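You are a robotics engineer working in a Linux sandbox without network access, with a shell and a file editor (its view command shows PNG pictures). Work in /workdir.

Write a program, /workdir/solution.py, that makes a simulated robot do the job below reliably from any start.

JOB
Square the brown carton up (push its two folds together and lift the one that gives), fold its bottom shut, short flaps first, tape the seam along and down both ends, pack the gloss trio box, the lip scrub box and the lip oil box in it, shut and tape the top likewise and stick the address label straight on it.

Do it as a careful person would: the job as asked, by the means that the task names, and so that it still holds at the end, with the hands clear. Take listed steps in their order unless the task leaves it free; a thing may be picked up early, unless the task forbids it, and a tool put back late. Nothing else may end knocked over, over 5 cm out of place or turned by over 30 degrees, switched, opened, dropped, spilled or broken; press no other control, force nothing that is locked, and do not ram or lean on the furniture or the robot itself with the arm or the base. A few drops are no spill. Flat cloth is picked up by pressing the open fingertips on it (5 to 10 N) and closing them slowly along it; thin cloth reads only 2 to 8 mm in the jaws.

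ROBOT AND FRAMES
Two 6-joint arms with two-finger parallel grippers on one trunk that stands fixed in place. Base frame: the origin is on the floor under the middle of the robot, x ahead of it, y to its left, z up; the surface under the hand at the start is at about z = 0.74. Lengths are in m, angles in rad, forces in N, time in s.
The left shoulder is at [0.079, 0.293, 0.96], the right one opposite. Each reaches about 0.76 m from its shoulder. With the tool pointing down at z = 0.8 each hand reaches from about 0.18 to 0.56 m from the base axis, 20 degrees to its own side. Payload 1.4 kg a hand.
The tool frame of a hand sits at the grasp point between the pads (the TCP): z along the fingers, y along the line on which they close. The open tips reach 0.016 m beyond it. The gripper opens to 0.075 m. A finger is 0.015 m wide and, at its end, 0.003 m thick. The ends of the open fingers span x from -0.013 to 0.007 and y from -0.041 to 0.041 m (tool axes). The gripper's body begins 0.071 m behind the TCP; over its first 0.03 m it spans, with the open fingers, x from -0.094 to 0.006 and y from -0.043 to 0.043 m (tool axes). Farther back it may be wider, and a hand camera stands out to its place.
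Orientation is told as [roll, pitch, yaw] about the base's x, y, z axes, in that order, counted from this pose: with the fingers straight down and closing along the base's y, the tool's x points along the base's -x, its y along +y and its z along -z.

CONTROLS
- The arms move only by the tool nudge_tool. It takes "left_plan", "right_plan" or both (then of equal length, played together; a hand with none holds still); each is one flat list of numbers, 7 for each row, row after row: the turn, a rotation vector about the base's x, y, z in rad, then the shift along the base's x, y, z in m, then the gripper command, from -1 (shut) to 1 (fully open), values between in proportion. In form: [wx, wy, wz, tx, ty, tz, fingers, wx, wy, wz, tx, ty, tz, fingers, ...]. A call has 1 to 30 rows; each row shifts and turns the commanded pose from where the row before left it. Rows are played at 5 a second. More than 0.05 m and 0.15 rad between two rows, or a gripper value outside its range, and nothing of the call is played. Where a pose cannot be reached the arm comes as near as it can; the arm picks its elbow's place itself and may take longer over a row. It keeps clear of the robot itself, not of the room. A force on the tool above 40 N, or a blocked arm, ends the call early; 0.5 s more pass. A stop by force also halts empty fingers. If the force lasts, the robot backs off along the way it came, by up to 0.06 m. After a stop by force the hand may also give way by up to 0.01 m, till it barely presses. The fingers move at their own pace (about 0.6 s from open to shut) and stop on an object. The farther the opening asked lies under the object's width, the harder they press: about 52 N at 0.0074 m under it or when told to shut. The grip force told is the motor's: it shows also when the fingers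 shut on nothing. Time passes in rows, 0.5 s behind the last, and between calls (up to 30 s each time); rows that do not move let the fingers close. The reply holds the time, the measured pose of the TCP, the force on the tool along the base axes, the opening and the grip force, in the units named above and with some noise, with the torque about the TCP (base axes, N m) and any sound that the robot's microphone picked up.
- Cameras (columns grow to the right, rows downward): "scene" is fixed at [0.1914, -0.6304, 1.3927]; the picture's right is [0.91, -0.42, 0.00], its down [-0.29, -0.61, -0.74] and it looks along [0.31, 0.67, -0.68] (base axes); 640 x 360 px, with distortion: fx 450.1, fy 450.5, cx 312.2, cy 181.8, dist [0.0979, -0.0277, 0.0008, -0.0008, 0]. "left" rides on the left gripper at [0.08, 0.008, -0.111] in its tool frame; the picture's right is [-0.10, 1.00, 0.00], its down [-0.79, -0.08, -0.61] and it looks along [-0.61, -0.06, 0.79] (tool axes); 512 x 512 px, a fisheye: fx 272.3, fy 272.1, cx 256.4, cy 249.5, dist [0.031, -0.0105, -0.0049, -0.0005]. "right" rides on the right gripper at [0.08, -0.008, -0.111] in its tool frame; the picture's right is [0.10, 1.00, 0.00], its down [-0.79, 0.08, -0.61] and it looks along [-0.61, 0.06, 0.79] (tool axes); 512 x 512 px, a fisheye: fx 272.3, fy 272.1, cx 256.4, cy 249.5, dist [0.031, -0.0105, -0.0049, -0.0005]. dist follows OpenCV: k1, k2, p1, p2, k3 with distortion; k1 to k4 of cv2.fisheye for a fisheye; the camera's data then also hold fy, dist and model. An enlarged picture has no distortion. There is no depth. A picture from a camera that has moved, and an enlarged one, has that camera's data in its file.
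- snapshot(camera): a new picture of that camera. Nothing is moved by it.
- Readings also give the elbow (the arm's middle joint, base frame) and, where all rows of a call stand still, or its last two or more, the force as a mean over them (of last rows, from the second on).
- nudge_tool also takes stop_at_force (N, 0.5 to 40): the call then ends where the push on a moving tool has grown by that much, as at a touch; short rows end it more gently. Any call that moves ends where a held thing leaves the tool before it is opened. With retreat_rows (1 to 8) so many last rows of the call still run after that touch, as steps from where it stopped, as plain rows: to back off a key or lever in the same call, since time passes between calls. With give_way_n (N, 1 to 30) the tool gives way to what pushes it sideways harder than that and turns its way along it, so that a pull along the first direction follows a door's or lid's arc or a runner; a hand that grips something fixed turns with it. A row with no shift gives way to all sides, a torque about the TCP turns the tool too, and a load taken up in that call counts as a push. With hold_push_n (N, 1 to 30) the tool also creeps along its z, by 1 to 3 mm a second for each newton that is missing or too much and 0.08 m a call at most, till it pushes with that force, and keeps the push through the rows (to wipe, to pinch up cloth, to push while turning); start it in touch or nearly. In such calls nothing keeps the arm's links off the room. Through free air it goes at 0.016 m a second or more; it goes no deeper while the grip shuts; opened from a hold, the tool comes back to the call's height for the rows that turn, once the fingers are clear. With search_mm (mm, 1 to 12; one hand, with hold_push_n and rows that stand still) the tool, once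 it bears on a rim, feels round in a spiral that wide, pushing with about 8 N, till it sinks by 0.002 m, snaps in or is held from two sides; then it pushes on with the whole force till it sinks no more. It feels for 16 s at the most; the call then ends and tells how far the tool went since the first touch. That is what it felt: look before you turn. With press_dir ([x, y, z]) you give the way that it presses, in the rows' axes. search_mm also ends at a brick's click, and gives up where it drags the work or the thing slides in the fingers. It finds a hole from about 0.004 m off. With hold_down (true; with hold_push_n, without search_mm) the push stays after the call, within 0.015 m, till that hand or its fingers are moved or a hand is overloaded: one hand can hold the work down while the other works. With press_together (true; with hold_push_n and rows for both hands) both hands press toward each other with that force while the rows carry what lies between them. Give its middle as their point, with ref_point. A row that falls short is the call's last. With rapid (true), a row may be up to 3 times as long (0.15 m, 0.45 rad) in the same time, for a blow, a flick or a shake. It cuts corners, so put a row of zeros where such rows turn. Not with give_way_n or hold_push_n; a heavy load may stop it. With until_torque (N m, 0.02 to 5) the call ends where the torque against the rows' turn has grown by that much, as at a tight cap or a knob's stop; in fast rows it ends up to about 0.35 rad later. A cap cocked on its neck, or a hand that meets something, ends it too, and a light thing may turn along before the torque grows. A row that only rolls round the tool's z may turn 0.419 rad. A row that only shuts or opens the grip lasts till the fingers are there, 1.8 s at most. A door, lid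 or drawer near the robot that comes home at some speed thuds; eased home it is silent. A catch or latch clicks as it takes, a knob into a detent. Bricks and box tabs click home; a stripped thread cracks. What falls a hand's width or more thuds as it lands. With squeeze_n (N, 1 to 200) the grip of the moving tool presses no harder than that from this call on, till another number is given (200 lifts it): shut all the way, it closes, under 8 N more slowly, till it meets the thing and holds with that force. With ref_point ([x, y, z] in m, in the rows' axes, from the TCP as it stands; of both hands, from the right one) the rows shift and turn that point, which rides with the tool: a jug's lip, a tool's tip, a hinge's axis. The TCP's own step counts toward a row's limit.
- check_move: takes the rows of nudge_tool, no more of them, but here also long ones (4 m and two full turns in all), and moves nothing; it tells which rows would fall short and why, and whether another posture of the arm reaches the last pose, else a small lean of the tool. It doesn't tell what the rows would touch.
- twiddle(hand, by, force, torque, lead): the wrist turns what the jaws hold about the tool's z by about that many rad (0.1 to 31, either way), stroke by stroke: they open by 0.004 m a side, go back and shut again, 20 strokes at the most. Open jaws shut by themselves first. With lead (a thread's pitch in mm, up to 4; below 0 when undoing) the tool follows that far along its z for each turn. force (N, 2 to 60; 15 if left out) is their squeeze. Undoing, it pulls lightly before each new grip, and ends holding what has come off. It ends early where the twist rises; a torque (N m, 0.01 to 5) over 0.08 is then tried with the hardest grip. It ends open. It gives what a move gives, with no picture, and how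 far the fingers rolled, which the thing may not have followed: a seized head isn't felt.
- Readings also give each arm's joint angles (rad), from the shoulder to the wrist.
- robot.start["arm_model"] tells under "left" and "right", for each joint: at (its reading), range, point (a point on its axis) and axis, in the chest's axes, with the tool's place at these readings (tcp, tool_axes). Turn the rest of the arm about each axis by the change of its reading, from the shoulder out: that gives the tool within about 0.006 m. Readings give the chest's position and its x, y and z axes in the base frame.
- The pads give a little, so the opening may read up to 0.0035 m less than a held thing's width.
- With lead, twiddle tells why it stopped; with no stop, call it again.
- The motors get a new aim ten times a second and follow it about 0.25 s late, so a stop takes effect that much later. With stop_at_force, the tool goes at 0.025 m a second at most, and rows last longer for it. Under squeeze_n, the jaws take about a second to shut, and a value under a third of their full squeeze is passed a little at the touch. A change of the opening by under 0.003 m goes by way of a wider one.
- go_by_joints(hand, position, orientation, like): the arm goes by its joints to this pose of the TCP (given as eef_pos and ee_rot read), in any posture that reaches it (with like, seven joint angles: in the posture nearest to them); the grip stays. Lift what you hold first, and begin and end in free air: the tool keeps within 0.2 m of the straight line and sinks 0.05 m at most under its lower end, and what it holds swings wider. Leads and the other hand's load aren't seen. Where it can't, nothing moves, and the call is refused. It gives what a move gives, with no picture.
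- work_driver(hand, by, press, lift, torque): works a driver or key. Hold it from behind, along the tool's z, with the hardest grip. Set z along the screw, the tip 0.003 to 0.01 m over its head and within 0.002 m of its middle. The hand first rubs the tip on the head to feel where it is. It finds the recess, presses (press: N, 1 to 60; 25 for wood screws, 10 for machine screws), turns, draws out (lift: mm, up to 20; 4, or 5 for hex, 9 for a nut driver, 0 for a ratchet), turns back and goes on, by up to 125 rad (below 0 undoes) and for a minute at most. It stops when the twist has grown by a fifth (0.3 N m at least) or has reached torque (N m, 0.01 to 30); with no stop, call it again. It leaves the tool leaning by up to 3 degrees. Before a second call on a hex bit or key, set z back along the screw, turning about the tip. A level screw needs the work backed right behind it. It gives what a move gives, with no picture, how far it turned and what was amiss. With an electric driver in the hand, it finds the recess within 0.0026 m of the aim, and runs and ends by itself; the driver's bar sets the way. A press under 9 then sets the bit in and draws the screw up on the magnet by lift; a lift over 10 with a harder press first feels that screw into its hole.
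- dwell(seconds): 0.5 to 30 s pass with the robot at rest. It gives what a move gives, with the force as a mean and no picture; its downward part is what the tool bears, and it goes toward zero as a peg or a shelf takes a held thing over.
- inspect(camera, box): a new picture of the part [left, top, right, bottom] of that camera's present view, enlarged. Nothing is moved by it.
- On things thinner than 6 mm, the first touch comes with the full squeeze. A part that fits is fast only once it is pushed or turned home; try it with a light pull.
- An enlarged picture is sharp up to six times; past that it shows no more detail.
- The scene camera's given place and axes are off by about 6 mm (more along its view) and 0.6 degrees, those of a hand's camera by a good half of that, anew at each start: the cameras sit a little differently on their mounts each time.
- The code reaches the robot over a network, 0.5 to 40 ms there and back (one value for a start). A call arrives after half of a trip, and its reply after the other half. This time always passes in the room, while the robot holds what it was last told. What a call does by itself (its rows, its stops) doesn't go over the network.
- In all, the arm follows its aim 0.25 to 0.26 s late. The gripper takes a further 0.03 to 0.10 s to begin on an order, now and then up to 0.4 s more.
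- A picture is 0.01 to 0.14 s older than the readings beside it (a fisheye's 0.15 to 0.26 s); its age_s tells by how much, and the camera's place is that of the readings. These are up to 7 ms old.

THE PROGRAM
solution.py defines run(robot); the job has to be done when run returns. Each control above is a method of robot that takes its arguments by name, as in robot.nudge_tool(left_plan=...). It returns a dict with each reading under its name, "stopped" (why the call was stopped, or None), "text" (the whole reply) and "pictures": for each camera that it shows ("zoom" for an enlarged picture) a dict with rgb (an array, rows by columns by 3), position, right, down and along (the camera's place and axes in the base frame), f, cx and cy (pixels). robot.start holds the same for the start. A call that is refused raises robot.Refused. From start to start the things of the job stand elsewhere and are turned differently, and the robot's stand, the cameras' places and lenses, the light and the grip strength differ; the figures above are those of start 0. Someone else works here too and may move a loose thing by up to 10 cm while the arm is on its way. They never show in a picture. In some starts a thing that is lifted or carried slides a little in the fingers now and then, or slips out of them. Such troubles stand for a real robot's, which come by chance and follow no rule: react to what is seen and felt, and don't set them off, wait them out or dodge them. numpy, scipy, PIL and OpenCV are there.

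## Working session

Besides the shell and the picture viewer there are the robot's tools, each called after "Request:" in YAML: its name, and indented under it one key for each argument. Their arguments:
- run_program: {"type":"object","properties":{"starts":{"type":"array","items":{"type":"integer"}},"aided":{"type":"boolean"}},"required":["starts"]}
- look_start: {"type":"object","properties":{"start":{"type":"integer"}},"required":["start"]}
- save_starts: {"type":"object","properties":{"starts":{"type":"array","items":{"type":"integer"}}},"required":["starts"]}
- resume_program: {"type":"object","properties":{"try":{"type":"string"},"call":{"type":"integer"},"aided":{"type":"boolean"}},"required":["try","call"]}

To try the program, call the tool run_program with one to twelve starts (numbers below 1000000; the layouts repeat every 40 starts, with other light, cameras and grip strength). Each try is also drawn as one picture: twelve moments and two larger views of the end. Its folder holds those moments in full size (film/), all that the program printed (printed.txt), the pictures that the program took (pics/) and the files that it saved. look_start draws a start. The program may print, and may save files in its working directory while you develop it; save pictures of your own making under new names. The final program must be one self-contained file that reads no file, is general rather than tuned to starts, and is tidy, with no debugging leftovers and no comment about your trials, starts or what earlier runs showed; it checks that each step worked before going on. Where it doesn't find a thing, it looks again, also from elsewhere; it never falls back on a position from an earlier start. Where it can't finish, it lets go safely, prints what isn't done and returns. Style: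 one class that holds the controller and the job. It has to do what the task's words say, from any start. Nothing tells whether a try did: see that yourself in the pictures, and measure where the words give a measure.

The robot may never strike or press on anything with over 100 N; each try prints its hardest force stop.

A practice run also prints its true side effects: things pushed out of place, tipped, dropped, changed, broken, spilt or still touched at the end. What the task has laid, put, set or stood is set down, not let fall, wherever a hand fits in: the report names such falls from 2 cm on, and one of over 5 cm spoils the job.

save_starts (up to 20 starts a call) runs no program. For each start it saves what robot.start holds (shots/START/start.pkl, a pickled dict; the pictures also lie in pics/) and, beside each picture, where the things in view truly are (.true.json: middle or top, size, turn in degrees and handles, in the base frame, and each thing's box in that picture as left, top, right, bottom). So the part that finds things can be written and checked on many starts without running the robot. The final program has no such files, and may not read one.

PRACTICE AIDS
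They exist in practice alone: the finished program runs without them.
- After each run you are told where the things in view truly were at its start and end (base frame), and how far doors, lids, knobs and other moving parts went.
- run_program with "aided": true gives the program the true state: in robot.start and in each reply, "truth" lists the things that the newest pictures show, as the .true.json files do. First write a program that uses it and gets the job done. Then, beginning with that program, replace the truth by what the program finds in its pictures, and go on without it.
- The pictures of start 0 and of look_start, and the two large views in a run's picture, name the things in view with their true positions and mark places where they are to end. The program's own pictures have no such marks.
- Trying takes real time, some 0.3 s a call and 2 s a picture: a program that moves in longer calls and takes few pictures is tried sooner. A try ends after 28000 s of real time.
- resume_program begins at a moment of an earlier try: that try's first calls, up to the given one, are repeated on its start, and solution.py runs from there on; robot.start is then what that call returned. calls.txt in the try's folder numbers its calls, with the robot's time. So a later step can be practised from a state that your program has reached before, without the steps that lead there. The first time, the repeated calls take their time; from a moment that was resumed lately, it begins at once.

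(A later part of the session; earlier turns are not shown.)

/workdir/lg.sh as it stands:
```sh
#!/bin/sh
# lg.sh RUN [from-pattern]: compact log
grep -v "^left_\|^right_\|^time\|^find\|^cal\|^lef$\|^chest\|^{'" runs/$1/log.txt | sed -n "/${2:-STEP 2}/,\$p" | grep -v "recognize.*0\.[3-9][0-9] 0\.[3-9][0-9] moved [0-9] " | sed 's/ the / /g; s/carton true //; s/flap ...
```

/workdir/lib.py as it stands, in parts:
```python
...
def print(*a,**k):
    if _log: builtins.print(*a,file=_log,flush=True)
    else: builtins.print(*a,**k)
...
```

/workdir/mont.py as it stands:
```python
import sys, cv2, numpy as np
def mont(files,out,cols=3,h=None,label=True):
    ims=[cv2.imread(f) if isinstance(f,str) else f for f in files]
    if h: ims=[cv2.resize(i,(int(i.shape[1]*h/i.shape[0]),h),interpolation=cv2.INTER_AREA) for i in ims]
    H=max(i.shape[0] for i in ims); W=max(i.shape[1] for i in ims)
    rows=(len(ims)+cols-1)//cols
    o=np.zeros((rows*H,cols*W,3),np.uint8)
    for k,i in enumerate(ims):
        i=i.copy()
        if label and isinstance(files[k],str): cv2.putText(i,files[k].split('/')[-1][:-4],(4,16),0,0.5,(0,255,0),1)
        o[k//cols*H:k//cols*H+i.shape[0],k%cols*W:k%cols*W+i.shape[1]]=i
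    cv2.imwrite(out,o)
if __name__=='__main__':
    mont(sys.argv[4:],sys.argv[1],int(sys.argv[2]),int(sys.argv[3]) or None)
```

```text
truly, at the end (base frame, m): brown carton middle [0.385, -0.109, 0.792], turned 149.0 degrees; address label middle [0.444, -0.011, 0.845], turned -120.0 degrees; red tape gun middle [0.446, -0.428, 0.769], turned 2.0 degrees; brown carton right top flap middle [0.363, 0.0, 0.839], turned to 90.1 degrees (shut 90.0, open 0.0); brown carton right wall middle [0.327, 0.02, 0.792], turned to 87.6 degrees (shut 90.0, open 0.0); brown carton back top flap middle [0.442, 0.0, 0.843], turned to 90.3 degrees (shut 90.0, open 0.0); brown carton back wall middle [0.462, 0.035, 0.792], turned to 92.4 degrees (shut 90.0, open 0.0); brown carton front top flap middle [0.405, -0.074, 0.843], turned to 90.2 degrees (shut 90.0, open 0.0); label feeder middle [0.623, 0.273, 0.777], turned -55.0 degrees; brown carton back bottom flap middle [0.442, 0.0, 0.742], turned to 90.0 degrees (shut 90.0, open 0.0); brown carton left top flap middle [0.484, -0.075, 0.838], turned to 92.3 degrees (shut 90.0, open 0.0); brown carton left wall middle [0.52, -0.094, 0.792], turned to 87.6 degrees (shut 90.0, open 0.0)
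truly, parts that move: brown carton left bottom flap turns from 90 (shut) to 0 (open) degrees: 0 at the start, 0 to 155.9 on the way, 89.7 at the end; brown carton front bottom flap turns from 90 (shut) to 0 (open) degrees: 0 at the start, -1.5 to 90.4 on the way, 90 at the end; brown carton back bottom flap turns from 90 (shut) to 0 (open) degrees: 0 at the start, -3.9 to 90.4 on the way, 90 at the end; brown carton left wall turns from 90 (shut) to 0 (open) degrees: 2 at the start, 2 to 135 on the way, 87.6 at the end; brown carton right bottom flap turns from 90 (shut) to 0 (open) degrees: -0 at the start, -0 to 156.2 on the way, 89.7 at the end; brown carton back wall turns from 90 (shut) to 0 (open) degrees: 178 at the start, 45 to 178 on the way, 92.4 at the end; brown carton right wall turns from 90 (shut) to 0 (open) degrees: 2 at the start, 2 to 135 on the way, 87.6 at the end; brown carton left top flap turns from 90 (shut) to 0 (open) degrees: 0 at the start, -0.1 to 152.4 on the way, 92.3 at the end
Trying to tape the bottom: a move was stopped (stopped in row 30 (right hand): the held thing left the tool; the commanded pose is now the measured one).

start 445: the program ran to its end; ended at 1611 s after 760 calls; force stops 0; side effects: none; picture: runs/064_start445/film.png
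truly, at the start (base frame, m): gloss trio box middle [0.425, 0.046, 0.753], turned -35.0 degrees; brown carton inside top [0.413, -0.134, 0.823], turned -98.0 degrees; lip scrub box middle [0.273, 0.024, 0.76], turned 167.0 degrees; lip oil box middle [0.445, 0.183, 0.756], turned 49.0 degrees; address label middle [0.593, 0.163, 0.815], turned -66.0 degrees; brown carton front bottom flap middle [0.366, -0.127, 0.742], turned to 0.0 degrees (shut 90.0, open 0.0); brown carton left bottom flap middle [0.375, -0.098, 0.748], turned to 0.0 degrees (shut 90.0, open 0.0); brown carton back bottom flap middle [0.343, -0.285, 0.751], turned to 0.0 degrees (shut 90.0, open 0.0); brown carton right bottom flap middle [0.343, -0.316, 0.745], turned to -0.0 degrees (shut 90.0, open 0.0); brown carton left wall middle [0.461, -0.111, 0.748], turned to 2.0 degrees (shut 90.0, open 0.0); brown carton back wall middle [0.434, -0.299, 0.751], turned to 178.0 degrees (shut 90.0, open 0.0); brown carton right wall middle [0.43, -0.329, 0.745], turned to 2.0 degrees (shut 90.0, open 0.0); label feeder middle [0.617, 0.174, 0.777], turned -66.0 degrees; brown carton left top flap middle [0.548, -0.123, 0.748], turned to 0.0 degrees (shut 90.0, open 0.0); brown carton front top flap middle [0.547, -0.153, 0.742], turned to 0.0 degrees (shut 90.0, open 0.0); brown carton back top flap middle [0.524, -0.312, 0.751], turned to 0.0 degrees (shut 90.0, open 0.0)
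truly, at the end (base frame, m): brown carton middle [0.39, -0.164, 0.792], turned 148.0 degrees; address label middle [0.454, -0.07, 0.845], turned -122.0 degrees; red tape gun middle [0.441, -0.468, 0.769], turned 3.0 degrees; brown carton front top flap middle [0.411, -0.13, 0.843], turned to 90.1 degrees (shut 90.0, open 0.0); brown carton right top flap middle [0.373, -0.057, 0.839], turned to 90.0 degrees (shut 90.0, open 0.0); brown carton right wall middle [0.338, -0.036, 0.792], turned to 90.0 degrees (shut 90.0, open 0.0); brown carton left top flap middle [0.494, -0.132, 0.839], turned to 90.0 degrees (shut 90.0, open 0.0); label feeder middle [0.617, 0.174, 0.777], turned -66.0 degrees; brown carton back top flap middle [0.455, -0.06, 0.843], turned to 90.2 degrees (shut 90.0, open 0.0); brown carton back wall middle [0.476, -0.025, 0.792], turned to 90.0 degrees (shut 90.0, open 0.0); brown carton left wall middle [0.528, -0.154, 0.792], turned to 90.0 degrees (shut 90.0, open 0.0)
truly, parts that move: brown carton front bottom flap turns from 90 (shut) to 0 (open) degrees: 0 at the start, -0.8 to 90.6 on the way, 90 at the end; brown carton left bottom flap turns from 90 (shut) to 0 (open) degrees: 0 at the start, 0 to 152.4 on the way, 89.7 at the end; brown carton back bottom flap turns from 90 (shut) to 0 (open) degrees: 0 at the start, -2.6 to 90.5 on the way, 90 at the end; brown carton right bottom flap turns from 90 (shut) to 0 (open) degrees: -0 at the start, -0 to 155 on the way, 89.7 at the end; brown carton left wall turns from 90 (shut) to 0 (open) degrees: 2 at the start, 2 to 135 on the way, 90 at the end; brown carton back wall turns from 90 (shut) to 0 (open) degrees: 178 at the start, 45 to 178 on the way, 90 at the end; brown carton right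 wall turns from 90 (shut) to 0 (open) degrees: 2 at the start, 2 to 135 on the way, 90 at the end; brown carton left top flap turns from 90 (shut) to 0 (open) degrees: 0 at the start, 0 to 136.9 on the way, 90 at the end

start 448: the program ran to its end; ended at 1414 s after 687 calls; force stops 0; side effects: none; picture: runs/064_start448/film.png
truly, at the start (base frame, m): brown carton middle [0.407, -0.22, 0.742], turned -120.0 degrees; gloss trio box middle [0.462, 0.332, 0.753], turned -105.0 degrees; brown carton inside top [0.369, -0.198, 0.823], turned -120.0 degrees; lip scrub box middle [0.434, 0.039, 0.76], turned -53.0 degrees; lip oil box middle [0.261, 0.144, 0.756], turned 89.0 degrees; address label middle [0.542, 0.126, 0.815], turned -80.0 degrees; brown carton left bottom flap middle [0.346, -0.15, 0.748], turned to 0.0 degrees (shut 90.0, open 0.0); brown carton front bottom flap middle [0.328, -0.175, 0.742], turned to 0.0 degrees (shut 90.0, open 0.0); brown carton left wall middle [0.422, -0.193, 0.748], turned to 2.0 degrees (shut 90.0, open 0.0); brown carton back bottom flap middle [0.249, -0.314, 0.751], turned to 0.0 degrees (shut 90.0, open 0.0); brown carton back wall middle [0.329, -0.359, 0.751], turned to 178.0 degrees (shut 90.0, open 0.0); brown carton left top flap middle [0.498, -0.237, 0.748], turned to 0.0 degrees (shut 90.0, open 0.0); brown carton front top flap middle [0.487, -0.265, 0.742], turned to 0.0 degrees (shut 90.0, open 0.0); brown carton right bottom flap middle [0.238, -0.342, 0.745], turned to -0.0 degrees (shut 90.0, open 0.0); brown carton right wall middle [0.314, -0.385, 0.745], turned to 2.0 degrees (shut 90.0, open 0.0); label feeder middle [0.568, 0.131, 0.777], turned -80.0 degrees
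truly, at the end (base frame, m): brown carton middle [0.275, -0.014, 0.792], turned 90.0 degrees; gloss trio box middle [0.332, -0.015, 0.76], turned -90.0 degrees; brown carton inside top [0.356, -0.014, 0.748], turned 90.0 degrees; lip scrub box middle [0.324, -0.016, 0.793], turned 1.0 degrees; lip oil box middle [0.261, 0.144, 0.756], turned 89.0 degrees; address label middle [0.542, 0.126, 0.815], turned -80.0 degrees; brown carton right top flap middle [0.356, 0.1, 0.88], turned to 0.1 degrees (shut 90.0, open 0.0); brown carton right wall middle [0.357, 0.1, 0.792], turned to 88.6 degrees (shut 90.0, open 0.0); brown carton front top flap middle [0.266, -0.014, 0.883], turned to -12.9 degrees (shut 90.0, open 0.0); brown carton left top flap middle [0.357, -0.123, 0.88], turned to 1.0 degrees (shut 90.0, open 0.0); red tape gun middle [0.415, -0.567, 0.769], turned 17.0 degrees; brown carton back top flap middle [0.448, -0.01, 0.883], turned to -13.6 degrees (shut 90.0, open 0.0); brown carton right bottom flap middle [0.357, 0.059, 0.746], turned to 89.9 degrees (shut 90.0, open 0.0); brown carton left wall middle [0.357, -0.124, 0.792], turned to 88.6 degrees (shut 90.0, open 0.0); label feeder middle [0.568, 0.131, 0.777], turned -80.0 degrees; brown carton back wall middle [0.438, -0.01, 0.792], turned to 91.4 degrees (shut 90.0, open 0.0)
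truly, parts that move: brown carton left bottom flap turns from 90 (shut) to 0 (open) degrees: 0 at the start, -0.1 to 145.8 on the way, 89.9 at the end; brown carton front bottom flap turns from 90 (shut) to 0 (open) degrees: 0 at the start, 0 to 90.5 on the way, 90.2 at the end; brown carton left wall turns from 90 (shut) to 0 (open) degrees: 2 at the start, 2 to 135 on the way, 88.6 at the end; brown carton back bottom flap turns from 90 (shut) to 0 (open) degrees: 0 at the start, -2.1 to 90.6 on the way, 90.2 at the end; brown carton back wall turns from 90 (shut) to 0 (open) degrees: 178 at the start, 45 to 178 on the way, 91.4 at the end; brown carton left top flap turns from 90 (shut) to 0 (open) degrees: 0 at the start, 0 to 1.3 on the way, 1 at the end; brown carton front top flap turns from 90 (shut) to 0 (open) degrees: 0 at the start, -28.4 to 4.2 on the way, -12.9 at the end; brown carton right bottom flap turns from 90 (shut) to 0 (open) degrees: -0 at the start, -0 to 159.1 on the way, 89.9 at the end
Trying to square the carton up: a move was stopped (stopped in row 7 (left hand): the arm was blocked (hand on something outside); the commanded pose is now the measured one).
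Trying to square the carton up: a move was stopped (stopped in row 7 (left hand): the arm was blocked (hand on something outside); the commanded pose is now the measured one).
Trying to pack the lip oil box: the left hand finds no room for its work.
Trying to pack the lip oil box: the left hand finds no room for its work.
Trying to pack the lip oil box: the left hand finds no room for its work.
Trying to pack the lip oil box: the left hand finds no room for its work.
Trying to pack the lip oil box: the left hand finds no room for its work.
Trying to pack the lip oil box: the left hand finds no room for its work.
Trying to pack the lip oil box: the left hand finds no room for its work.
Not done: pack the lip oil box; fold the top's short flaps; fold the top's long flaps; tape the top; put the tape gun back; stick the label on

start 451: the program ran to its end; ended at 1576 s after 756 calls; force stops 0; side effects: none; picture: runs/064_start451/film.png
truly, at the start (base frame, m): gloss trio box middle [0.366, -0.014, 0.753], turned -43.0 degrees; brown carton inside top [0.431, -0.224, 0.823], turned -119.0 degrees; lip scrub box middle [0.389, 0.259, 0.76], turned 33.0 degrees; lip oil box middle [0.551, 0.024, 0.756], turned 43.0 degrees; address label middle [0.634, 0.184, 0.815], turned -109.0 degrees; brown carton front bottom flap middle [0.39, -0.201, 0.742], turned to 0.0 degrees (shut 90.0, open 0.0); brown carton left bottom flap middle [0.408, -0.177, 0.748], turned to 0.0 degrees (shut 90.0, open 0.0); brown carton back bottom flap middle [0.313, -0.342, 0.751], turned to 0.0 degrees (shut 90.0, open 0.0); brown carton left wall middle [0.484, -0.219, 0.748], turned to 2.0 degrees (shut 90.0, open 0.0); brown carton right bottom flap middle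 [0.302, -0.37, 0.745], turned to -0.0 degrees (shut 90.0, open 0.0); brown carton back wall middle [0.393, -0.385, 0.751], turned to 178.0 degrees (shut 90.0, open 0.0); brown carton right wall middle [0.379, -0.412, 0.745], turned to 2.0 degrees (shut 90.0, open 0.0); brown carton left top flap middle [0.561, -0.261, 0.748], turned to 0.0 degrees (shut 90.0, open 0.0); brown carton front top flap middle [0.55, -0.289, 0.742], turned to 0.0 degrees (shut 90.0, open 0.0); brown carton back top flap middle [0.473, -0.429, 0.751], turned to 0.0 degrees (shut 90.0, open 0.0); brown carton right top flap middle [0.456, -0.454, 0.745], turned to -0.0 degrees (shut 90.0, open 0.0)
truly, at the end (base frame, m): brown carton middle [0.382, -0.113, 0.792], turned 149.0 degrees; address label middle [0.433, -0.013, 0.845], turned -121.0 degrees; brown carton right top flap middle [0.362, -0.003, 0.838], turned to 91.0 degrees (shut 90.0, open 0.0); brown carton right wall middle [0.326, 0.017, 0.792], turned to 87.7 degrees (shut 90.0, open 0.0); brown carton back top flap middle [0.44, -0.004, 0.843], turned to 90.3 degrees (shut 90.0, open 0.0); red tape gun middle [0.487, -0.557, 0.769], turned -9.0 degrees; brown carton back wall middle [0.461, 0.031, 0.792], turned to 92.3 degrees (shut 90.0, open 0.0); brown carton front top flap middle [0.403, -0.078, 0.843], turned to 90.2 degrees (shut 90.0, open 0.0); brown carton left top flap middle [0.482, -0.079, 0.839], turned to 90.0 degrees (shut 90.0, open 0.0); label feeder middle [0.659, 0.176, 0.777], turned -109.0 degrees; brown carton left wall middle [0.518, -0.098, 0.792], turned to 87.7 degrees (shut 90.0, open 0.0)
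truly, parts that move: brown carton front bottom flap turns from 90 (shut) to 0 (open) degrees: 0 at the start, -1.7 to 90.4 on the way, 90 at the end; brown carton left bottom flap turns from 90 (shut) to 0 (open) degrees: 0 at the start, -0.1 to 158.2 on the way, 89.7 at the end; brown carton back bottom flap turns from 90 (shut) to 0 (open) degrees: 0 at the start, -3.9 to 90.4 on the way, 90 at the end; brown carton left wall turns from 90 (shut) to 0 (open) degrees: 2 at the start, 2 to 132.7 on the way, 87.7 at the end; brown carton right bottom flap turns from 90 (shut) to 0 (open) degrees: -0 at the start, -0 to 153.7 on the way, 89.7 at the end; brown carton back wall turns from 90 (shut) to 0 (open) degrees: 178 at the start, 47.3 to 178 on the way, 92.3 at the end; brown carton right wall turns from 90 (shut) to 0 (open) degrees: 2 at the start, 2 to 132.7 on the way, 87.7 at the end; brown carton left top flap turns from 90 (shut) to 0 (open) degrees: 0 at the start, -0.2 to 143.7 on the way, 90 at the end
Trying to square the carton up: neither fold gives.
```

```bash
cd /workdir; python3 t67.py $(ls -d runs/064_* | xargs -n1 basename) 2>&1 | cut -c1-200 | sed 's/| lag.*| rips/| rips/'; grep -h "TROUBLE" runs/064_start46[58]/log.txt | cut -c1-300; ./lg.sh 064_start446 "STEP 0" 150 | head -24
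```

```text
440 6 roller  -1  -2   4   6   5   4   9 | seam  -0  -3  -3  -4  -5  -5  -5 | rips -26 -13 ; -20 -46
443 6 roller   0  -6   3  -0  -0  -5  -6 | seam  -3  -6  -6  -6  -5  -4  -9 | rips -20 -11 ; -20 -44
445 6 roller   2   2  12   9   7   2   8 | seam  -3  -8 -11 -10  -5  -3  -3 | rips -21 ; -19 -23 -48
448 6 roller  -2  -1   8   8   7   6   8 | seam   1  -4  -5  -6  -6  -7 -11 | rips -20 ; -18 -23 -45
449 6 roller  -2  -4   4   7   4   4   6 | seam  -3  -6  -6  -7  -5  -5  -9 | rips -24 -13 ; -17 -23 -49
451 6 roller   0  -6   4   2   5   5  11 | seam   0  -2  -2  -2  -1   0   0 | rips -25 -14 ; -22 -46
453 6 roller  -0  -2   9   5  -1  -7  -2 | seam   2  -1  -4  -4   1   3   3 | rips -23 -14 ; -20 -48
455 6 roller   6   2  10   5   1  -1   6 | seam  -5  -8  -9  -9  -6  -7 -15 | rips -14 ; -24 -44
465 6 roller   2  -2   7   4   6   6  14 | seam  -4  -7  -7  -7  -6  -6  -6 | rips -23 ; -28
468 6 roller  -3  -4   5   2  -2  -9  -4 | seam  -1  -6  -7  -6  -0   2  -0 | rips -20 -12 -21 ; -35 -51
472 6 roller  -5  -5   4   4   4   1   7 | seam  -0  -5  -6  -6  -6  -5  -5 | rips -25 -12 ; -26 -49
mean [[-0.0, -3.0, 6.0, 5.0, 3.0, 1.0, 5.0], [-2.0, -5.0, -6.0, -6.0, -4.0, -3.0, -5.0], [-1.0, 2.0, -1.0, 1.0, 1.0, 5.0, 2.0]]
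440 13 roller  -2  -1  -2  -4  -3  -4   4 | seam  -1  -1  -1  -1  -1  -1  -1 | rips -35 -17 ; -20 -46 -56
443 13 roller  -1  -2   1  -2  -1  -2   3 | seam  -3  -3  -3  -3  -3  -4  -5 | rips -49 -32 -8 ; -26 -38 -52
445 13 roller  -0  -2   1  -3  -2  -1   8 | seam  -3  -4  -4  -4  -4  -4  -4 | rips -45 -32 -15 8 ; -22 -47 -54
451 13 roller  -0  -2  -2  -3  -0  -2   7 | seam   1   1   1   1   1   1   1 | rips -50 -30 -11 ; -22 -46 -53
453 13 roller   1  -3   1  -4  -5  -8  -0 | seam   0   0   0   0   0   0   0 | rips -38 -7 ; -18 -23 -46 -57
455 13 roller   3   2   1  -5  -2   0   5 | seam  -2  -2  -2  -2  -2  -2  -2 | rips -46 -31 -15 ; -22 -49 -59
465 13 roller  -3  -6  -1  -5  -3  -4   2 | seam  -1  -1  -0  -0   3   4   4 | rips -34 -9 -23 -10 ; -20 -45 -53
mean [[-0.0, -2.0, -0.0, -4.0, -3.0, -3.0, 4.0], [-1.0, -1.0, -1.0, -1.0, -1.0, -1.0, -1.0], [0.0, -1.0, -0.0, 5.0, 3.0, 6.0, -1.0]]
TROUBLE T a move was stopped (stopped in row 2 (left hand): the force on the tool passed its limit at 40 N (the readings are from after the stop); the commanded pose is now the measured one) ['tape:2033', 'lay_tape:1993', 'hold_taped_part:1955', 'arrive:990', 'settle:777', 'play:2347', 'play:822']
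TROUBLE T a move was stopped (stopped in row 3 (left hand): the arm was blocked (hand on something outside); the commanded pose is now the measured one) ['square:1565', 'open_tube:1612', 'squeeze:1593', 'move:854', 'play:2347', 'play:822']
TROUBLE T a move was stopped (stopped in row 2 (left hand): the force on the tool passed its limit at 40 N (the readings are from after the stop); the commanded pose is now the measured one) ['tape:2033', 'lay_tape:1993', 'hold_taped_part:1957', 'move:854', 'play:2347', 'play:822']
S0 0 t0
NOT FOUND tape gun
TROUBLE T tape gun is not found ['survey:1510', 'find:2316', 'find:1201']
NOT FOUND tape gun
TROUBLE T tape gun is not found ['survey:1510', 'find:2316', 'find:1201']
NOT FOUND tape gun
TROUBLE T tape gun is not found ['survey:1510', 'find:2316', 'find:1201']
NOT FOUND tape gun
TROUBLE T tape gun is not found ['survey:1510', 'find:2316', 'find:1201']
NOT FOUND tape gun
TROUBLE T tape gun is not found ['survey:1510', 'find:2316', 'find:1201']
NOT FOUND tape gun
TROUBLE T tape gun is not found ['survey:1510', 'find:2316', 'find:1201']
NOT FOUND tape gun
TROUBLE T tape gun is not found ['survey:1510', 'find:2316', 'find:1201']
END call 726 t1210
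```

```bash
cd /workdir; sed -n 1,245p src/d_see.py
```

```text
    # ------------------------------------------------------------ looking

    def view_of(self, h):
        picture, (p, R) = self.reading['pictures'][h], self.read_pose(h)
        axes = np.c_[picture['right'], picture['down'], picture['along']]
        self.mount[h] = Camera((picture['position'] - p) @ R, R.T @ axes,
                               [picture[k] for k in ('f', 'fy', 'cx', 'cy')] + list(picture['dist']))
        view = View(h, inverse(ARMS[h], p, R)[0], self.mount[h], np.log(picture['rgb'].astype(np.float32) + 8))
        camera, blind = self.camera(view), blind_spots(view.mount, opening(self.width(h)), view.image.shape[:2])
        centres, radii = self.balls(OTHER[h])
        sizes = 1.2 * camera.lens[0] * (radii + .012) / length(centres - camera.p)
        for pixel, size in zip(project(camera, centres), sizes):
            cv2.circle(blind, pixel.astype(int), int(size), 1, -1)
        view.image[blind > 0] = np.nan
        return view

    def snap(self, h):
        self.wait(.5)
        self.reading = {**self.reading, **self.robot.snapshot(camera=h)}
        return self.view_of(h)

    def camera(self, view):
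        return camera_of(view, self.error[view.hand])

    def perch(self, h, azimuth, pitch, z=1.01):
        """A waypoint high over the near part of the table; the azimuth counts outward."""
        out = heading(azimuth if h == 'left' else -azimuth)
        return Way(at_height(ARMS[h].root + out * .26, z), frame_zx(mix(-EZ, out, pitch), -out), 1)

    def rest(self, h):
        self.go(h, self.perch(h, -5 if h == 'left' else 25, 15))

    def glance(self, h, azimuth, pitch):
        self.go(h, self.perch(h, azimuth, pitch))
        return self.snap(h)

    def view_ways(self, h, centre, leans, distances, ease=.7):
        """Waypoints within easy reach from which the camera looks at the centre."""
        draws = self.rng.uniform((0, 0, leans[0], distances[0]), (360, 360, leans[1], distances[1]), (2500, 4))
        ways = [gaze_at(centre, mix(-EZ, heading(a), lean), distance, heading(b)) for a, b, lean, distance in draws]
        score = self.rate(h, [[way] for way in ways], room=.045)
        ways = [way for way, x in zip(ways, score) if x > min(ease, score.max() - .1)]
        if score.max() < .3:
            raise Trouble(f'the {h} camera cannot be brought near enough')
        return ways, np.array([inverse(self.arm[h], way.p, way.R)[0] for way in ways])

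    def look(self, h, points, leans=(0, 60), ignore=(), side=EZ, ease=.7):
        """A picture, rather from that side, in which as many of the points as may be are in clear sight."""
        centre = points.mean(0)
        ways, q = self.view_ways(h, centre, leans, length(points - centre).max() + vec(.13, .33), ease)
        blind = cv2.dilate(blind_spots(self.mount[h], 1, (512, 512)), np.ones((25, 25)))
        cameras = [carried(self.mount[h], way.p, way.R) for way in ways]
        pixels = np.array([project(camera, points) for camera in cameras])
        columns, rows = np.moveaxis(np.clip(pixels, 10, 501).astype(int), -1, 0)
        lost = (blind[rows, columns] > 0) | (np.abs(pixels - 256) > 246).any(-1)
        solids = [box for name, box in self.room.items() if not name.startswith(('table', *ignore))]
        lost |= np.array([hidden(camera.p, points, solids) for camera in cameras])
        rays = np.array([camera.p - centre for camera in cameras])
        cost = lost.mean(1) + .12 * np.abs(q - self.target[h].q).max(1) + .7 * length(rays) - .3 * unit(rays) @ side
        self.go(h, ways[cost.argmin()])
        return self.snap(h)

    def tints_at(self, view, points, solids=()):
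        camera = self.camera(view)
        found = tints(colours(cv2.blur(view.image, (3, 3)), project(camera, points))) - self.wood[view.hand]
        found[hidden(camera.p, points, solids)] = np.nan
        return found

    def chart(self, views, colour, points):
        """How like the colour each point is, from -.5 to .5; 0 where it is not seen."""
        total, weights = 0, .03 if colour == 'wood' else 1e-4
        for view in views:
            like = likeness(self.tints_at(view, points, [self.room['trunk']]), colour) - .5
            weight = np.isfinite(like) * unit(self.camera(view).p - points)[..., 2] ** 4
            total, weights = total + np.nan_to_num(like) * weight, weights + weight
        return (total / weights).astype(np.float32)

    def seek(self, name, views, guess, within, turns=None):
        """Where the thing's colours are best seen round the guess, and how well."""
        thing = THINGS[name]
        cell = .0035 + .015 * min(thing.half[:2])
        points = square_grid(int((within + thing.half.max()) / cell), cell) + guess.c
        allowed = length(points - guess.c) < within
        charts = [self.chart(views, mark.colour, points + EZ * mark.middle[2]) for mark in thing.marks]
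        if name == 'table':
            charts = [np.maximum(charts[0], -.1)]
        else:
            allowed &= self.on_table(points, 0)
        yaws = yaw_of(guess.R[:, 0]) + vec(*(thing.turns if turns is None else turns))
        score, index, yaw = best_match(charts, cell, thing.marks, yaws, allowed)
        return Box(points.reshape(-1, 3)[index], yawed(yaw), thing.half), score

    def fit(self, views, names, model, spreads, reach, wobble=WOBBLE):
        images = [(view.image, cut_out(view.image, self.wood[view.hand], names) if names else view.image) for view in views]
        return fit_edges(images, [self.camera(view) for view in views], model, spreads, reach, self.rng, wobble)

    def fit_thing(self, name, box, views, spread, reach, wobble=WOBBLE):
        """The thing's box, shifted and turned so that its edges lie on those in the pictures, and the fit."""
        def box_at(x):
            return Box(box.c + vec(x[0], x[1], 0), yawed(x[2]) @ box.R, box.half)

        def model(x, eye):
            edges, solids = THINGS[name].shape((eye - box.c) @ box.R)
            c, R, _ = box_at(x)
            return placed(edges, c, R), [moved(solid, c, R) for solid in solids]

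        fit = self.fit(views, THINGS[name].colours, model, vec(1, 1, .7 / box.half[0] / DEG) * spread, reach, wobble)
        return box_at(fit.x), fit

    def gauge(self, h, centre, count):
        """Pictures of the centre from postures that differ as much as they can."""
        ways, q = self.view_ways(h, centre, (0, 52), (.25, .4))
        J = np.array([np.c_[jacobian(self.arm[h], x), np.eye(6)[:, :2] * .5] for x in q]) * vec(10, 10, 10, 3, 3, 3)[:, None]
        known, chosen, views = np.eye(8), [], []
        for _ in range(count):
            gains = known + np.swapaxes(J, 1, 2) @ J
            chosen.append(np.argmax(np.linalg.slogdet(gains)[1] - 9 * np.isin(range(len(q)), chosen)))
            known = gains[chosen[-1]]
        for i in sorted(chosen, key=lambda i: q[i, 5]):
            self.go(h, ways[i])
            views.append(self.snap(h))
        self.rest(h)
        return views

    def calibrate(self, views, anew):
        """Finds the errors of the arms and their cameras from pictures of the flat carton."""
        start, sights = self.room['flat carton'], []
        if anew:
            guess = start._replace(R=self.table_top.R @ yawed(-90))
            boxes = [self.seek('flat carton', [view], guess, .13)[0] for view in views]
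            start = min(boxes, key=lambda box: np.median([apart(box, other) for other in boxes]))
        for view in views:
            box = self.seek('flat carton', [view], start, .1, range(-16, 17, 4))[0] if anew else start
            fit = self.fit_thing('flat carton', box, [view], 1e-6, 40 if anew else 20, WOBBLE * (12 if anew else 2.5))[1]
            if np.nanmean(fit.support) > .2 and np.isfinite(fit.support).mean() > .45:
                doubt = np.linalg.inv(fit.information[3:, 3:] + np.eye(6) * 1e3) + np.diag(WOBBLE * .7) ** 2
                camera = carried(fit.cameras[0], -box.c @ box.R, box.R.T)
                sights.append((view, camera, np.linalg.cholesky(np.linalg.inv(doubt))))
        if not sights:
            raise Trouble('the flat carton is not seen')

        def unpack(x):
            box = Box(start.c + vec(x[0], x[1], 0) * .1, yawed(x[2] * 20) @ start.R, start.half)
            return box, dict(zip(HANDS, x[3:].reshape(2, -1) * ERROR_SPREADS))

        def misses(x):
            (box, error), rows = unpack(x), []
            for view, camera, weights in sights:
                seen, due = carried(camera, box.c, box.R), camera_of(view, error[view.hand])
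                rows.append(np.r_[(due.p - seen.p) @ seen.R, turn_of(seen.R.T @ due.R)] @ weights)
            return np.array(rows)

        x = np.zeros(3 + 2 * len(ERROR_SPREADS))
        J = np.stack([(misses(step) - misses(x)) * 100 for step in np.eye(len(x)) * .01], -1)
        for _ in range(15):
            miss = misses(x)
            trust = 1 / (1 + (length(miss) / max(5, 1.5 * np.median(length(miss)))) ** 2)
            weighted = (J * trust[:, None, None]).reshape(-1, len(x))
            x -= np.linalg.solve(weighted.T @ weighted + np.eye(len(x)), weighted.T @ (miss * trust[:, None]).ravel() + x)
        if min(sum(sight[0].hand == h and off < 9 for sight, off in zip(sights, length(miss))) for h in HANDS) < 5:
            raise Trouble('the flat carton is not seen well enough to gauge the arms')
        self.room['flat carton'], self.error = unpack(x)
        for h in HANDS:
            self.arm[h] = arm_of(h, self.error[h])
            self.stay(h, 1)
        return length(miss)

    def on_table(self, points, margin):
        table = self.table_top
        return (np.abs((points - table.c) @ table.R)[..., :2] < table.half[:2] - margin).all(-1)

    def chart_room(self, views):
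        """Finds the table, with the walls and the clutter beside it, and the leaflet."""
        self.table_top = c, R, half = self.seek('table', views, block((.55, -.15, TABLE), (0, 0, 0)), .3)[0]
        self.room['side wall'] = moved(block((.3, half[1] + .2, 0), (1, .2, 1)), c, R)
        self.room['rear wall'] = moved(block((half[0] + .2, 0, 0), (.2, 1, 1)), c, R)
        self.room['clutter'] = moved(block((0, -half[1] - .3, 0), (.4, .24, .12)), c, R)
        c, R, _ = self.seek('leaflet', views, Box(c + R[:, 0] * .14, R @ yawed(-90), half), .16)[0]
        self.room['leaflet'] = moved(block((0, .02, .16), (.23, .025, .17)), c, R @ turn(-34 * DEG * EX))

    def gauge_wood(self, views):
        """The tint of the table's wood in each camera: it is brighter than most of what lies before the robot."""
        for h in HANDS:
            found = np.vstack([self.tints_at(view, square_grid(30, .01) * (.7, 1.2, 0) + (.45, -.12, TABLE)).reshape(-1, 3)
                               for view in views if view.hand == h])
            found = found[np.isfinite(found[:, 0])]
            low, high = np.percentile(found[:, 0], (55, 90))
            self.wood[h] = self.wood[h] + np.median(found[(found[:, 0] > low) & (found[:, 0] < high)], 0)

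    def overview(self, glances):
        self.rest('right')
        views = []
        for h in HANDS:
            views += [self.glance(h, *aim) for aim in glances[h]]
            self.rest(h)
        return views

    def find(self, name, views):
        """Seeks a thing all over the table, in further pictures if need be."""
        R = self.room[name].R if name in self.room else self.table_top.R @ yawed(-90)
        guess = Box(self.table_top.c + EZ * THINGS[name].half[2], R, THINGS[name].half)
        for glances in (None, FURTHER_GLANCES):
            views += self.overview(glances) if glances else []
            box, score = self.seek(name, views, guess, .7)
            if score > (.2 if name in ('label feeder', 'flat carton') else .3):
                self.room[name] = box
                return
        raise Trouble(f'the {name} is not found')

    def recognize(self, name, views):
        """Takes the thing's place from pictures that show it from near by; tells whether it was where it was thought."""
        before = self.room[name]
        box, score = self.seek(name, views, before, .13)
        box, fit = self.fit_thing(name, box, views, *((.004, 14) if name in BOXES else (.008, 24)))
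        if score < .24 or np.nanmean(fit.support) < .15:
            return None
        self.room[name] = box
        return apart(before, box)

    def locate(self, name, *hands):
        """Looks at a thing from near by, again if it has been moved, and all over the table if it is gone."""
        for _ in range(4):
            moved_by = self.recognize(name, [self.look(h, corners(self.room[name]), ignore=[name]) for h in hands])
            if moved_by is None:
                self.find(name, self.overview(GLANCES))
            elif moved_by < .045:
                return self.room[name]
        raise Trouble(f'the {name} is not seen clearly')

    def see_gun_in_hand(self):
        """Corrects the grasp by what the gun has slid and turned in the jaws."""
        view, (name, _, grasp, _, _), (p, R) = self.snap('right'), self.held['right'], self.pose('right')[:2]

        def grasp_at(x):
            return grasp._replace(p=grasp.p + vec(x[0], 0, x[1]), R=turn(EY * x[2] * DEG) @ grasp.R)

        def model(x, eye):
            axes = R @ grasp_at(x).R.T
            return placed(GUN_EDGES, p - axes @ grasp_at(x).p, axes), []

        fit = self.fit([view], [], model, vec(.005, .004, 1.5), 40, WOBBLE / 3)
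        self.hold('right', name, self.held['right'].origin, grasp_at(fit.x))
```

```bash
cd /workdir; for r in 465 468 440; do grep -B1 -A1 "hold_taped" runs/064_start$r/moves.txt | grep -v "roller aim" | cut -c1-150 | sed 's/ [a-z]*=[0-9-]*//g' | head -14; echo; done; python3 - <<'E'
from mont import *
import glob
f=sorted(glob.glob('runs/064_start446/0*_r.png'))
print([x[-9:-4] for x in f[:20]])
mont([f[0],f[1],f[2],f[3],f[12],f[13],f[14]][1:],'v/m.png',3,420)
E
```

```text
369 t708 hold_taped_part:1951<lay_tape:1993 l:338,17,968 lag-1,2,1 F4,-3,1 off11/2 w49 q-48,2,111,27,81,-11 ft
370 t712 arrive:989<hold_taped_part:1955 l:502,-13,971 lag-11,6,-1 F-8,5,-3 off14/3 w0 q-28,56,29,68,117,6
371 t713 settle:777<arrive:990 l:483,-3,966 lag9,-5,4 F-7,5,-3 off10/2 w0 q-28,56,27,75,117,6
--
374 t716 settle:777<arrive:990 l:490,-5,964 lag1,-2,6 F-4,2,-1 off9/2 w0 q-27,55,31,70,117,6
375 t718 hold_taped_part:1957<lay_tape:1993 l:490,-6,937 lag2,-2,4 F7,-1,14 off61/10 w0 q-28,51,44,61,117,6 lw
376 t720 roll_on:1965<roll_on:2353 r:404,-23,1125 lag1,-2,-1 F4,1,6 off39/6 w22 q35,-11,114,2,73,-22 l:489,-6,936 lag2,-2,4 F-7,4,6 off55/8 w0 q-28,51
--
692 t1398 hold_taped_part:1951<lay_tape:1993 l:310,19,893 lag1,2,1 F4,-3,-2 off10/1 w49 q-51,4,128,10,80,-13 f
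694 t1406 arrive:989<hold_taped_part:1955 l:465,-7,888 lag2,-2,6 F-7,4,-1 off10/2 w0 q-30,64,30,75,115,10
695 t1407 settle:777<arrive:990 l:470,-12,881 lag-4,2,13 F-20,10,-6 off11/2 w0 q-30,67,26,76,115,10 lbf
--
760 t1532 hold_taped_part:1951<lay_tape:1993 l:326,35,893 lag0,0,1 F5,-2,0 off11/2 w49 q-47,3,128,9,83,-9
761 t1536 arrive:989<hold_taped_part:1955 l:484,8,896 lag-4,-4,-2 F-9,4,-2 off18/3 w0 q-26,47,62,48,117,8

422 t827 hold_taped_part:1951<lay_tape:1993 l:329,-35,969 lag-1,1,0 F4,-4,1 off11/1 w49 q-56,11,101,31,75,-18 
423 t830 arrive:989<hold_taped_part:1955 l:487,-55,989 lag-8,2,-21 F-3,5,6 off51/9 w0 q-33,59,20,71,113,-1
424 t831 settle:777<arrive:990 l:479,-56,959 lag1,2,9 F-7,8,8 off58/11 w0 q-33,61,21,72,115,-1
--
492 t962 hold_taped_part:1951<lay_tape:1993 l:338,-1,973 lag-3,2,-4 F3,-3,0 off13/2 w49 q-53,6,106,31,72,-21 f
493 t965 arrive:989<hold_taped_part:1955 l:494,-2,972 lag-2,0,-2 F-10,5,-4 off16/3 w0 q-28,45,48,59,112,-3
494 t968 hold_taped_part:1957<lay_tape:1993 l:487,2,930 lag6,-4,11 F6,-2,10 off56/10 w0 q-28,45,58,52,112,-3 l
495 t970 roll_on:1965<roll_on:2353 r:406,-29,1121 lag2,-1,3 F4,1,7 off34/6 w22 q29,-9,112,3,59,-26 l:488,2,930 lag5,-4,11 F6,-2,12 off50/8 w0 q-28,44,
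--
811 t1616 hold_taped_part:1951<lay_tape:1993 l:331,-37,894 lag-2,1,0 F4,-4,0 off11/1 w49 q-56,16,113,14,74,-20
812 t1621 arrive:989<hold_taped_part:1955 l:486,-54,893 lag-2,-1,1 F-9,6,-2 off15/3 w0 q-33,54,51,48,112,-3 bb
813 t1624 hold_taped_part:1957<lay_tape:1993 l:477,-49,848 lag8,-6,16 F-3,3,15 off91/13 w0 q-33,55,58,42,112,-2
814 t1626 roll_on:1965<roll_on:2353 r:392,-74,1041 lag3,-1,5 F4,1,4 off28/4 w22 q25,-16,135,-13,61,-26 l:478,-49,848 lag7,-6,16 F-2,2,15 off84/11 w0 q

318 t657 hold_taped_part:1951<lay_tape:1993 l:328,16,969 lag-2,1,1 F4,-4,2 off11/1 w49 q-50,1,112,28,79,-13
319 t662 arrive:989<hold_taped_part:1955 l:482,-9,970 lag-1,1,0 F-10,6,-3 off13/2 w0 q-29,50,38,67,116,4
320 t665 hold_taped_part:1957<lay_tape:1993 l:476,-6,933 lag5,-3,7 F6,-2,12 off54/10 w0 q-29,47,53,57,115,4 lw
321 t666 roll_on:1965<roll_on:2353 r:389,-26,1126 lag3,-1,-2 F5,0,6 off33/5 w22 q36,-13,113,6,75,-22 l:477,-6,933 lag5,-3,7 F0,0,10 off49/8 w0 q-29,47
--
418 t851 hold_taped_part:1951<lay_tape:1993 l:323,15,968 lag-1,1,1 F4,-3,1 off11/1 w49 q-51,1,112,29,78,-15
419 t855 arrive:989<hold_taped_part:1955 l:478,-3,968 lag-1,-3,3 F-10,4,-3 off9/2 w0 q-29,47,45,63,115,3
420 t856 settle:777<arrive:990 l:478,-7,971 lag-1,1,-1 F-10,5,-3 off10/2 w0 q-29,48,43,64,116,4
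421 t858 hold_taped_part:1957<lay_tape:1993 l:473,-2,933 lag5,-4,7 F6,-2,13 off52/9 w0 q-29,45,56,56,115,4
422 t860 roll_on:1965<roll_on:2353 r:391,-25,1124 lag3,-3,-1 F4,1,5 off34/6 w22 q35,-13,116,1,72,-23 l:474,-2,933 lag4,-5,7 F4,-2,12 off47/7 w0 q-29,4
--
717 t1497 hold_taped_part:1951<lay_tape:1993 l:329,17,898 lag-2,-2,0 F4,-3,-1 off9/1 w49 q-50,6,123,12,77,-15 
718 t1502 arrive:989<hold_taped_part:1955 l:483,-3,897 lag0,-2,1 F-8,4,-1 off13/2 w0 q-28,46,63,46,115,3
719 t1504 hold_taped_part:1957<lay_tape:1993 l:476,1,853 lag8,-6,15 F2,1,16 off79/12 w0 q-28,48,68,41,115,3 l

['005_r', '006_r', '007_r', '008_r', '017_r', '018_r', '019_r', '020_r', '021_r', '022_r', '023_r', '024_r', '028_r', '029_r', '030_r', '035_r', '036_r', '037_r', '038_r', '047_r']
```

View /workdir/v/m.png

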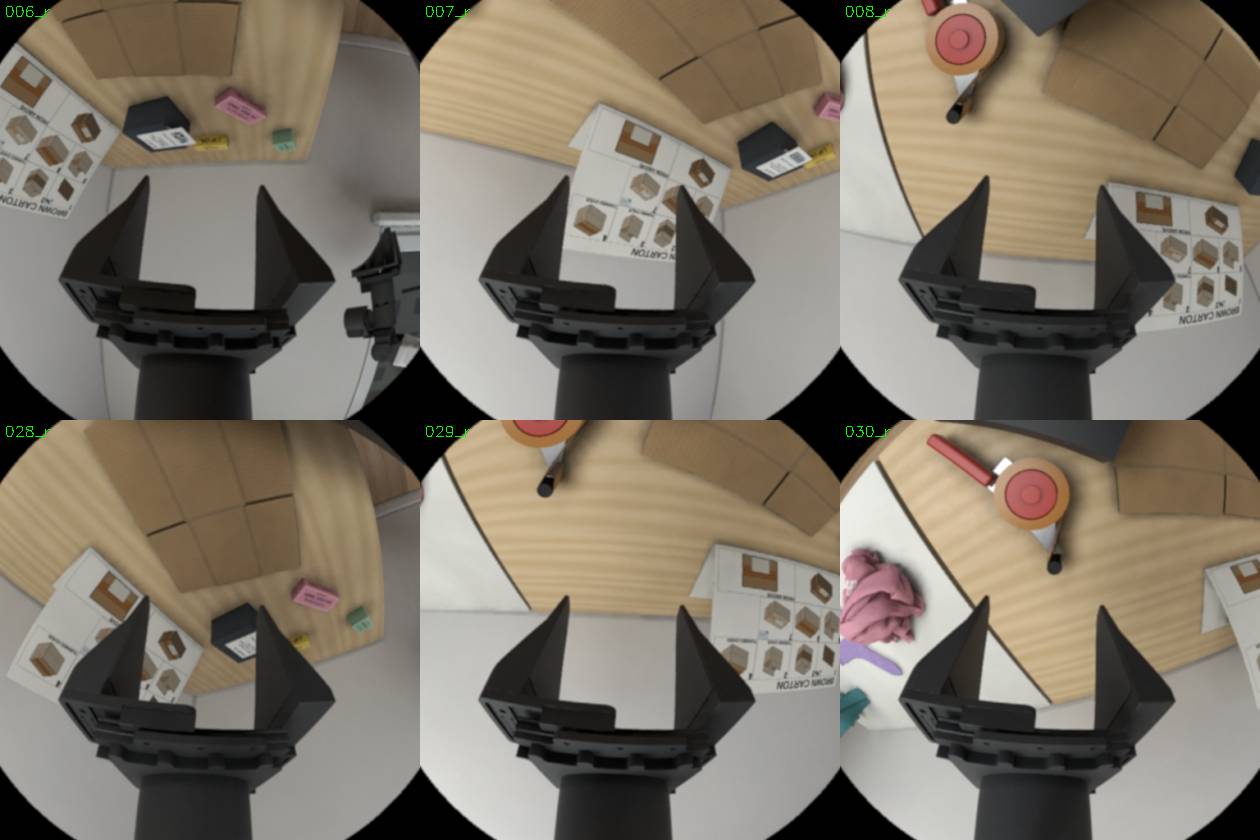

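```bash
cd /workdir; cat nv.py; sed -n 55,125p src/ba_vision.py; cat t66.py
```

```text
"""dev helpers on the new sources"""
import sys,os,glob,pickle,json,re
SRC=''.join(open('/workdir/src/'+f).read() for f in sorted(os.listdir('/workdir/src')) if f[0] in 'abcdez' and f.endswith('.py'))
exec(compile(SRC,'ALL','exec'))
from mont import mont
from fake import Fake
START=pickle.load(open('/workdir/shots/0/start.pkl','rb'))
def load(f,cls=None):
    """-> packer in the state of that picture, the view, the saved dict"""
    f=f[:-4] if f.endswith(('.png','.pkl')) else f
    d=unplain(pickle.load(open(f+'.pkl','rb'))); d['rgb']=cv2.imread(f+'.png')[:,:,::-1].copy(); im=np.log(d['rgb'].astype(np.float32)+8)
    im[np.unpackbits(d['blind']).reshape(512,512)>0]=np.nan; s=(cls or Dev)(Fake(START)); s.__dict__.update(d['state']); d['name']=f
    return s,d['view']._replace(image=im),d
def pic(run,n): return glob.glob(f'/workdir/runs/{run}/{n:03d}_?.png')[0]
def dots(im,cam,P,col=(0,255,0),k=1,r=.8):
    for q in project(cam,P): cv2.circle(im,tuple(np.round(((q+.5)*k-.5)*16).astype(int)),int(r*16),col,-1,cv2.LINE_AA,4)
    return values @ np.array([[1 / 3, 1, 0], [1 / 3, -1, 1], [1 / 3, 0, -1]], np.float32)


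def likeness(tint, colour):
    *mean, light, hue = COLOURS[colour]
    miss = (tint - mean) / (light, hue, hue)
    return np.exp(-dot(miss, miss) / 2)


def gaze_at(target, direction, distance, up):
    """The waypoint from which a hand's camera has the target in the clear part of its picture."""
    R = frame_zx(direction, up) @ GAZE.T
    return Way(target - unit(direction) * distance - R @ LENS, R, 1)


def blind_spots(mount, grip, size):
    """The pixels that show the hand itself or lie outside the lens."""
    finger = np.array([[.008, -.002, .019], [-.008, -.002, .019], [.008, .006, .019], [.008, -.002, -.07],
                       [-.055, -.002, -.04], [.008, .012, -.03], [.01, .03, -.06], [-.05, .03, -.06]])
    finger = finger + EY * .01875 * (grip + 1)
    body = np.array([[x, y, z] for x in (-.09, .01) for y in (-.048, .048) for z in (-.062, -.09, -.2)])
    rows, columns = np.indices(size)
    mask = (np.hypot(columns - mount.lens[2], rows - mount.lens[3]) > 290).astype(np.uint8)
    for part in (finger, finger * vec(1, -1, 1), body):
        between = np.linspace(part[:, None], part[None], 5).reshape(-1, 3)
        cv2.fillConvexPoly(mask, cv2.convexHull(project(mount, between).astype(np.int32)), 1)
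    return mask


def hidden(eye, points, solids):
    """Whether a box stands between the eye and each point."""
    rays, found = points - eye, np.zeros(points.shape[:-1], bool)
    for box in solids:
        start, way, half = (eye - box.c) @ box.R, rays @ box.R + 1e-12, box.half - .0006
        near, far = (-np.sign(way) * half - start) / way, (np.sign(way) * half - start) / way
        enter, leave = reduce(np.maximum, near.T).T, reduce(np.minimum, far.T).T
        found |= (enter < np.minimum(leave, 1)) & (leave > 0)
    return found


def square_grid(reach, cell):
    steps = np.arange(-reach, reach + 1) * cell
    return np.stack(np.meshgrid(steps, steps, 0, indexing='ij'), -1)[:, :, 0]


def best_match(charts, cell, marks, yaws, allowed):
    """Score, cell and yaw at which the marks, coloured rectangles, stand out best in their charts."""
    best = (-9, 0, 0)
    for yaw in yaws:
        score = allowed - 1.
        for chart, (_, middle, half, framed) in zip(charts, marks):
            around = square_grid(int((length(np.abs(middle[:2]) + half) * 1.1 + .02) / cell), cell) @ yawed(yaw) - middle
            gap = np.maximum(np.abs(around[..., 0]) - half[0], np.abs(around[..., 1]) - half[1])
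            inside, band = gap < 0, (gap > 0) & (gap < .012 + .1 * min(half))
            weights = (inside / inside.sum() - framed * band / band.sum()) / len(marks)
            score = score + cv2.filter2D(chart, -1, weights.astype(np.float32), borderType=cv2.BORDER_CONSTANT)
        best = max(best, (score.max(), score.argmax(), yaw))
    return best


def edge(a, b, side=EZ, kind=ANY, gap=.012):
    count = max(int(length(b - a) / gap + .5 + 1e-6), 1)
    same = np.ones((count, 1))
    return Edges(a + (b - a) * (np.arange(count)[:, None] + .5) / count, same * (b - a) / count, same * side,
                 np.full(count, kind))


def circle(centre, radius, count):
    out = heading(np.linspace(0, 360, count, endpoint=False)[:, None])
    return Edges(centre + out * radius, np.cross(EZ, out) * radius * 4 / count, out, np.full(count, ANY))

from nv import *
run,name=sys.argv[1],sys.argv[2]; out=[]
for n in map(int,sys.argv[3:]):
    s,v,d=load(pic(run,n),Packer); im=d['rgb'][:,:,::-1].copy(); b=s.room[name]
    im[np.isnan(v.image[...,0])]//=2
    dots(im,s.camera(v),edges_of([b],.007).points,r=1); out.append(im)
    print(n,s.seek(name,[v],b,.13)[1])
cv2.imwrite('v/m.png',np.hstack(out))
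```

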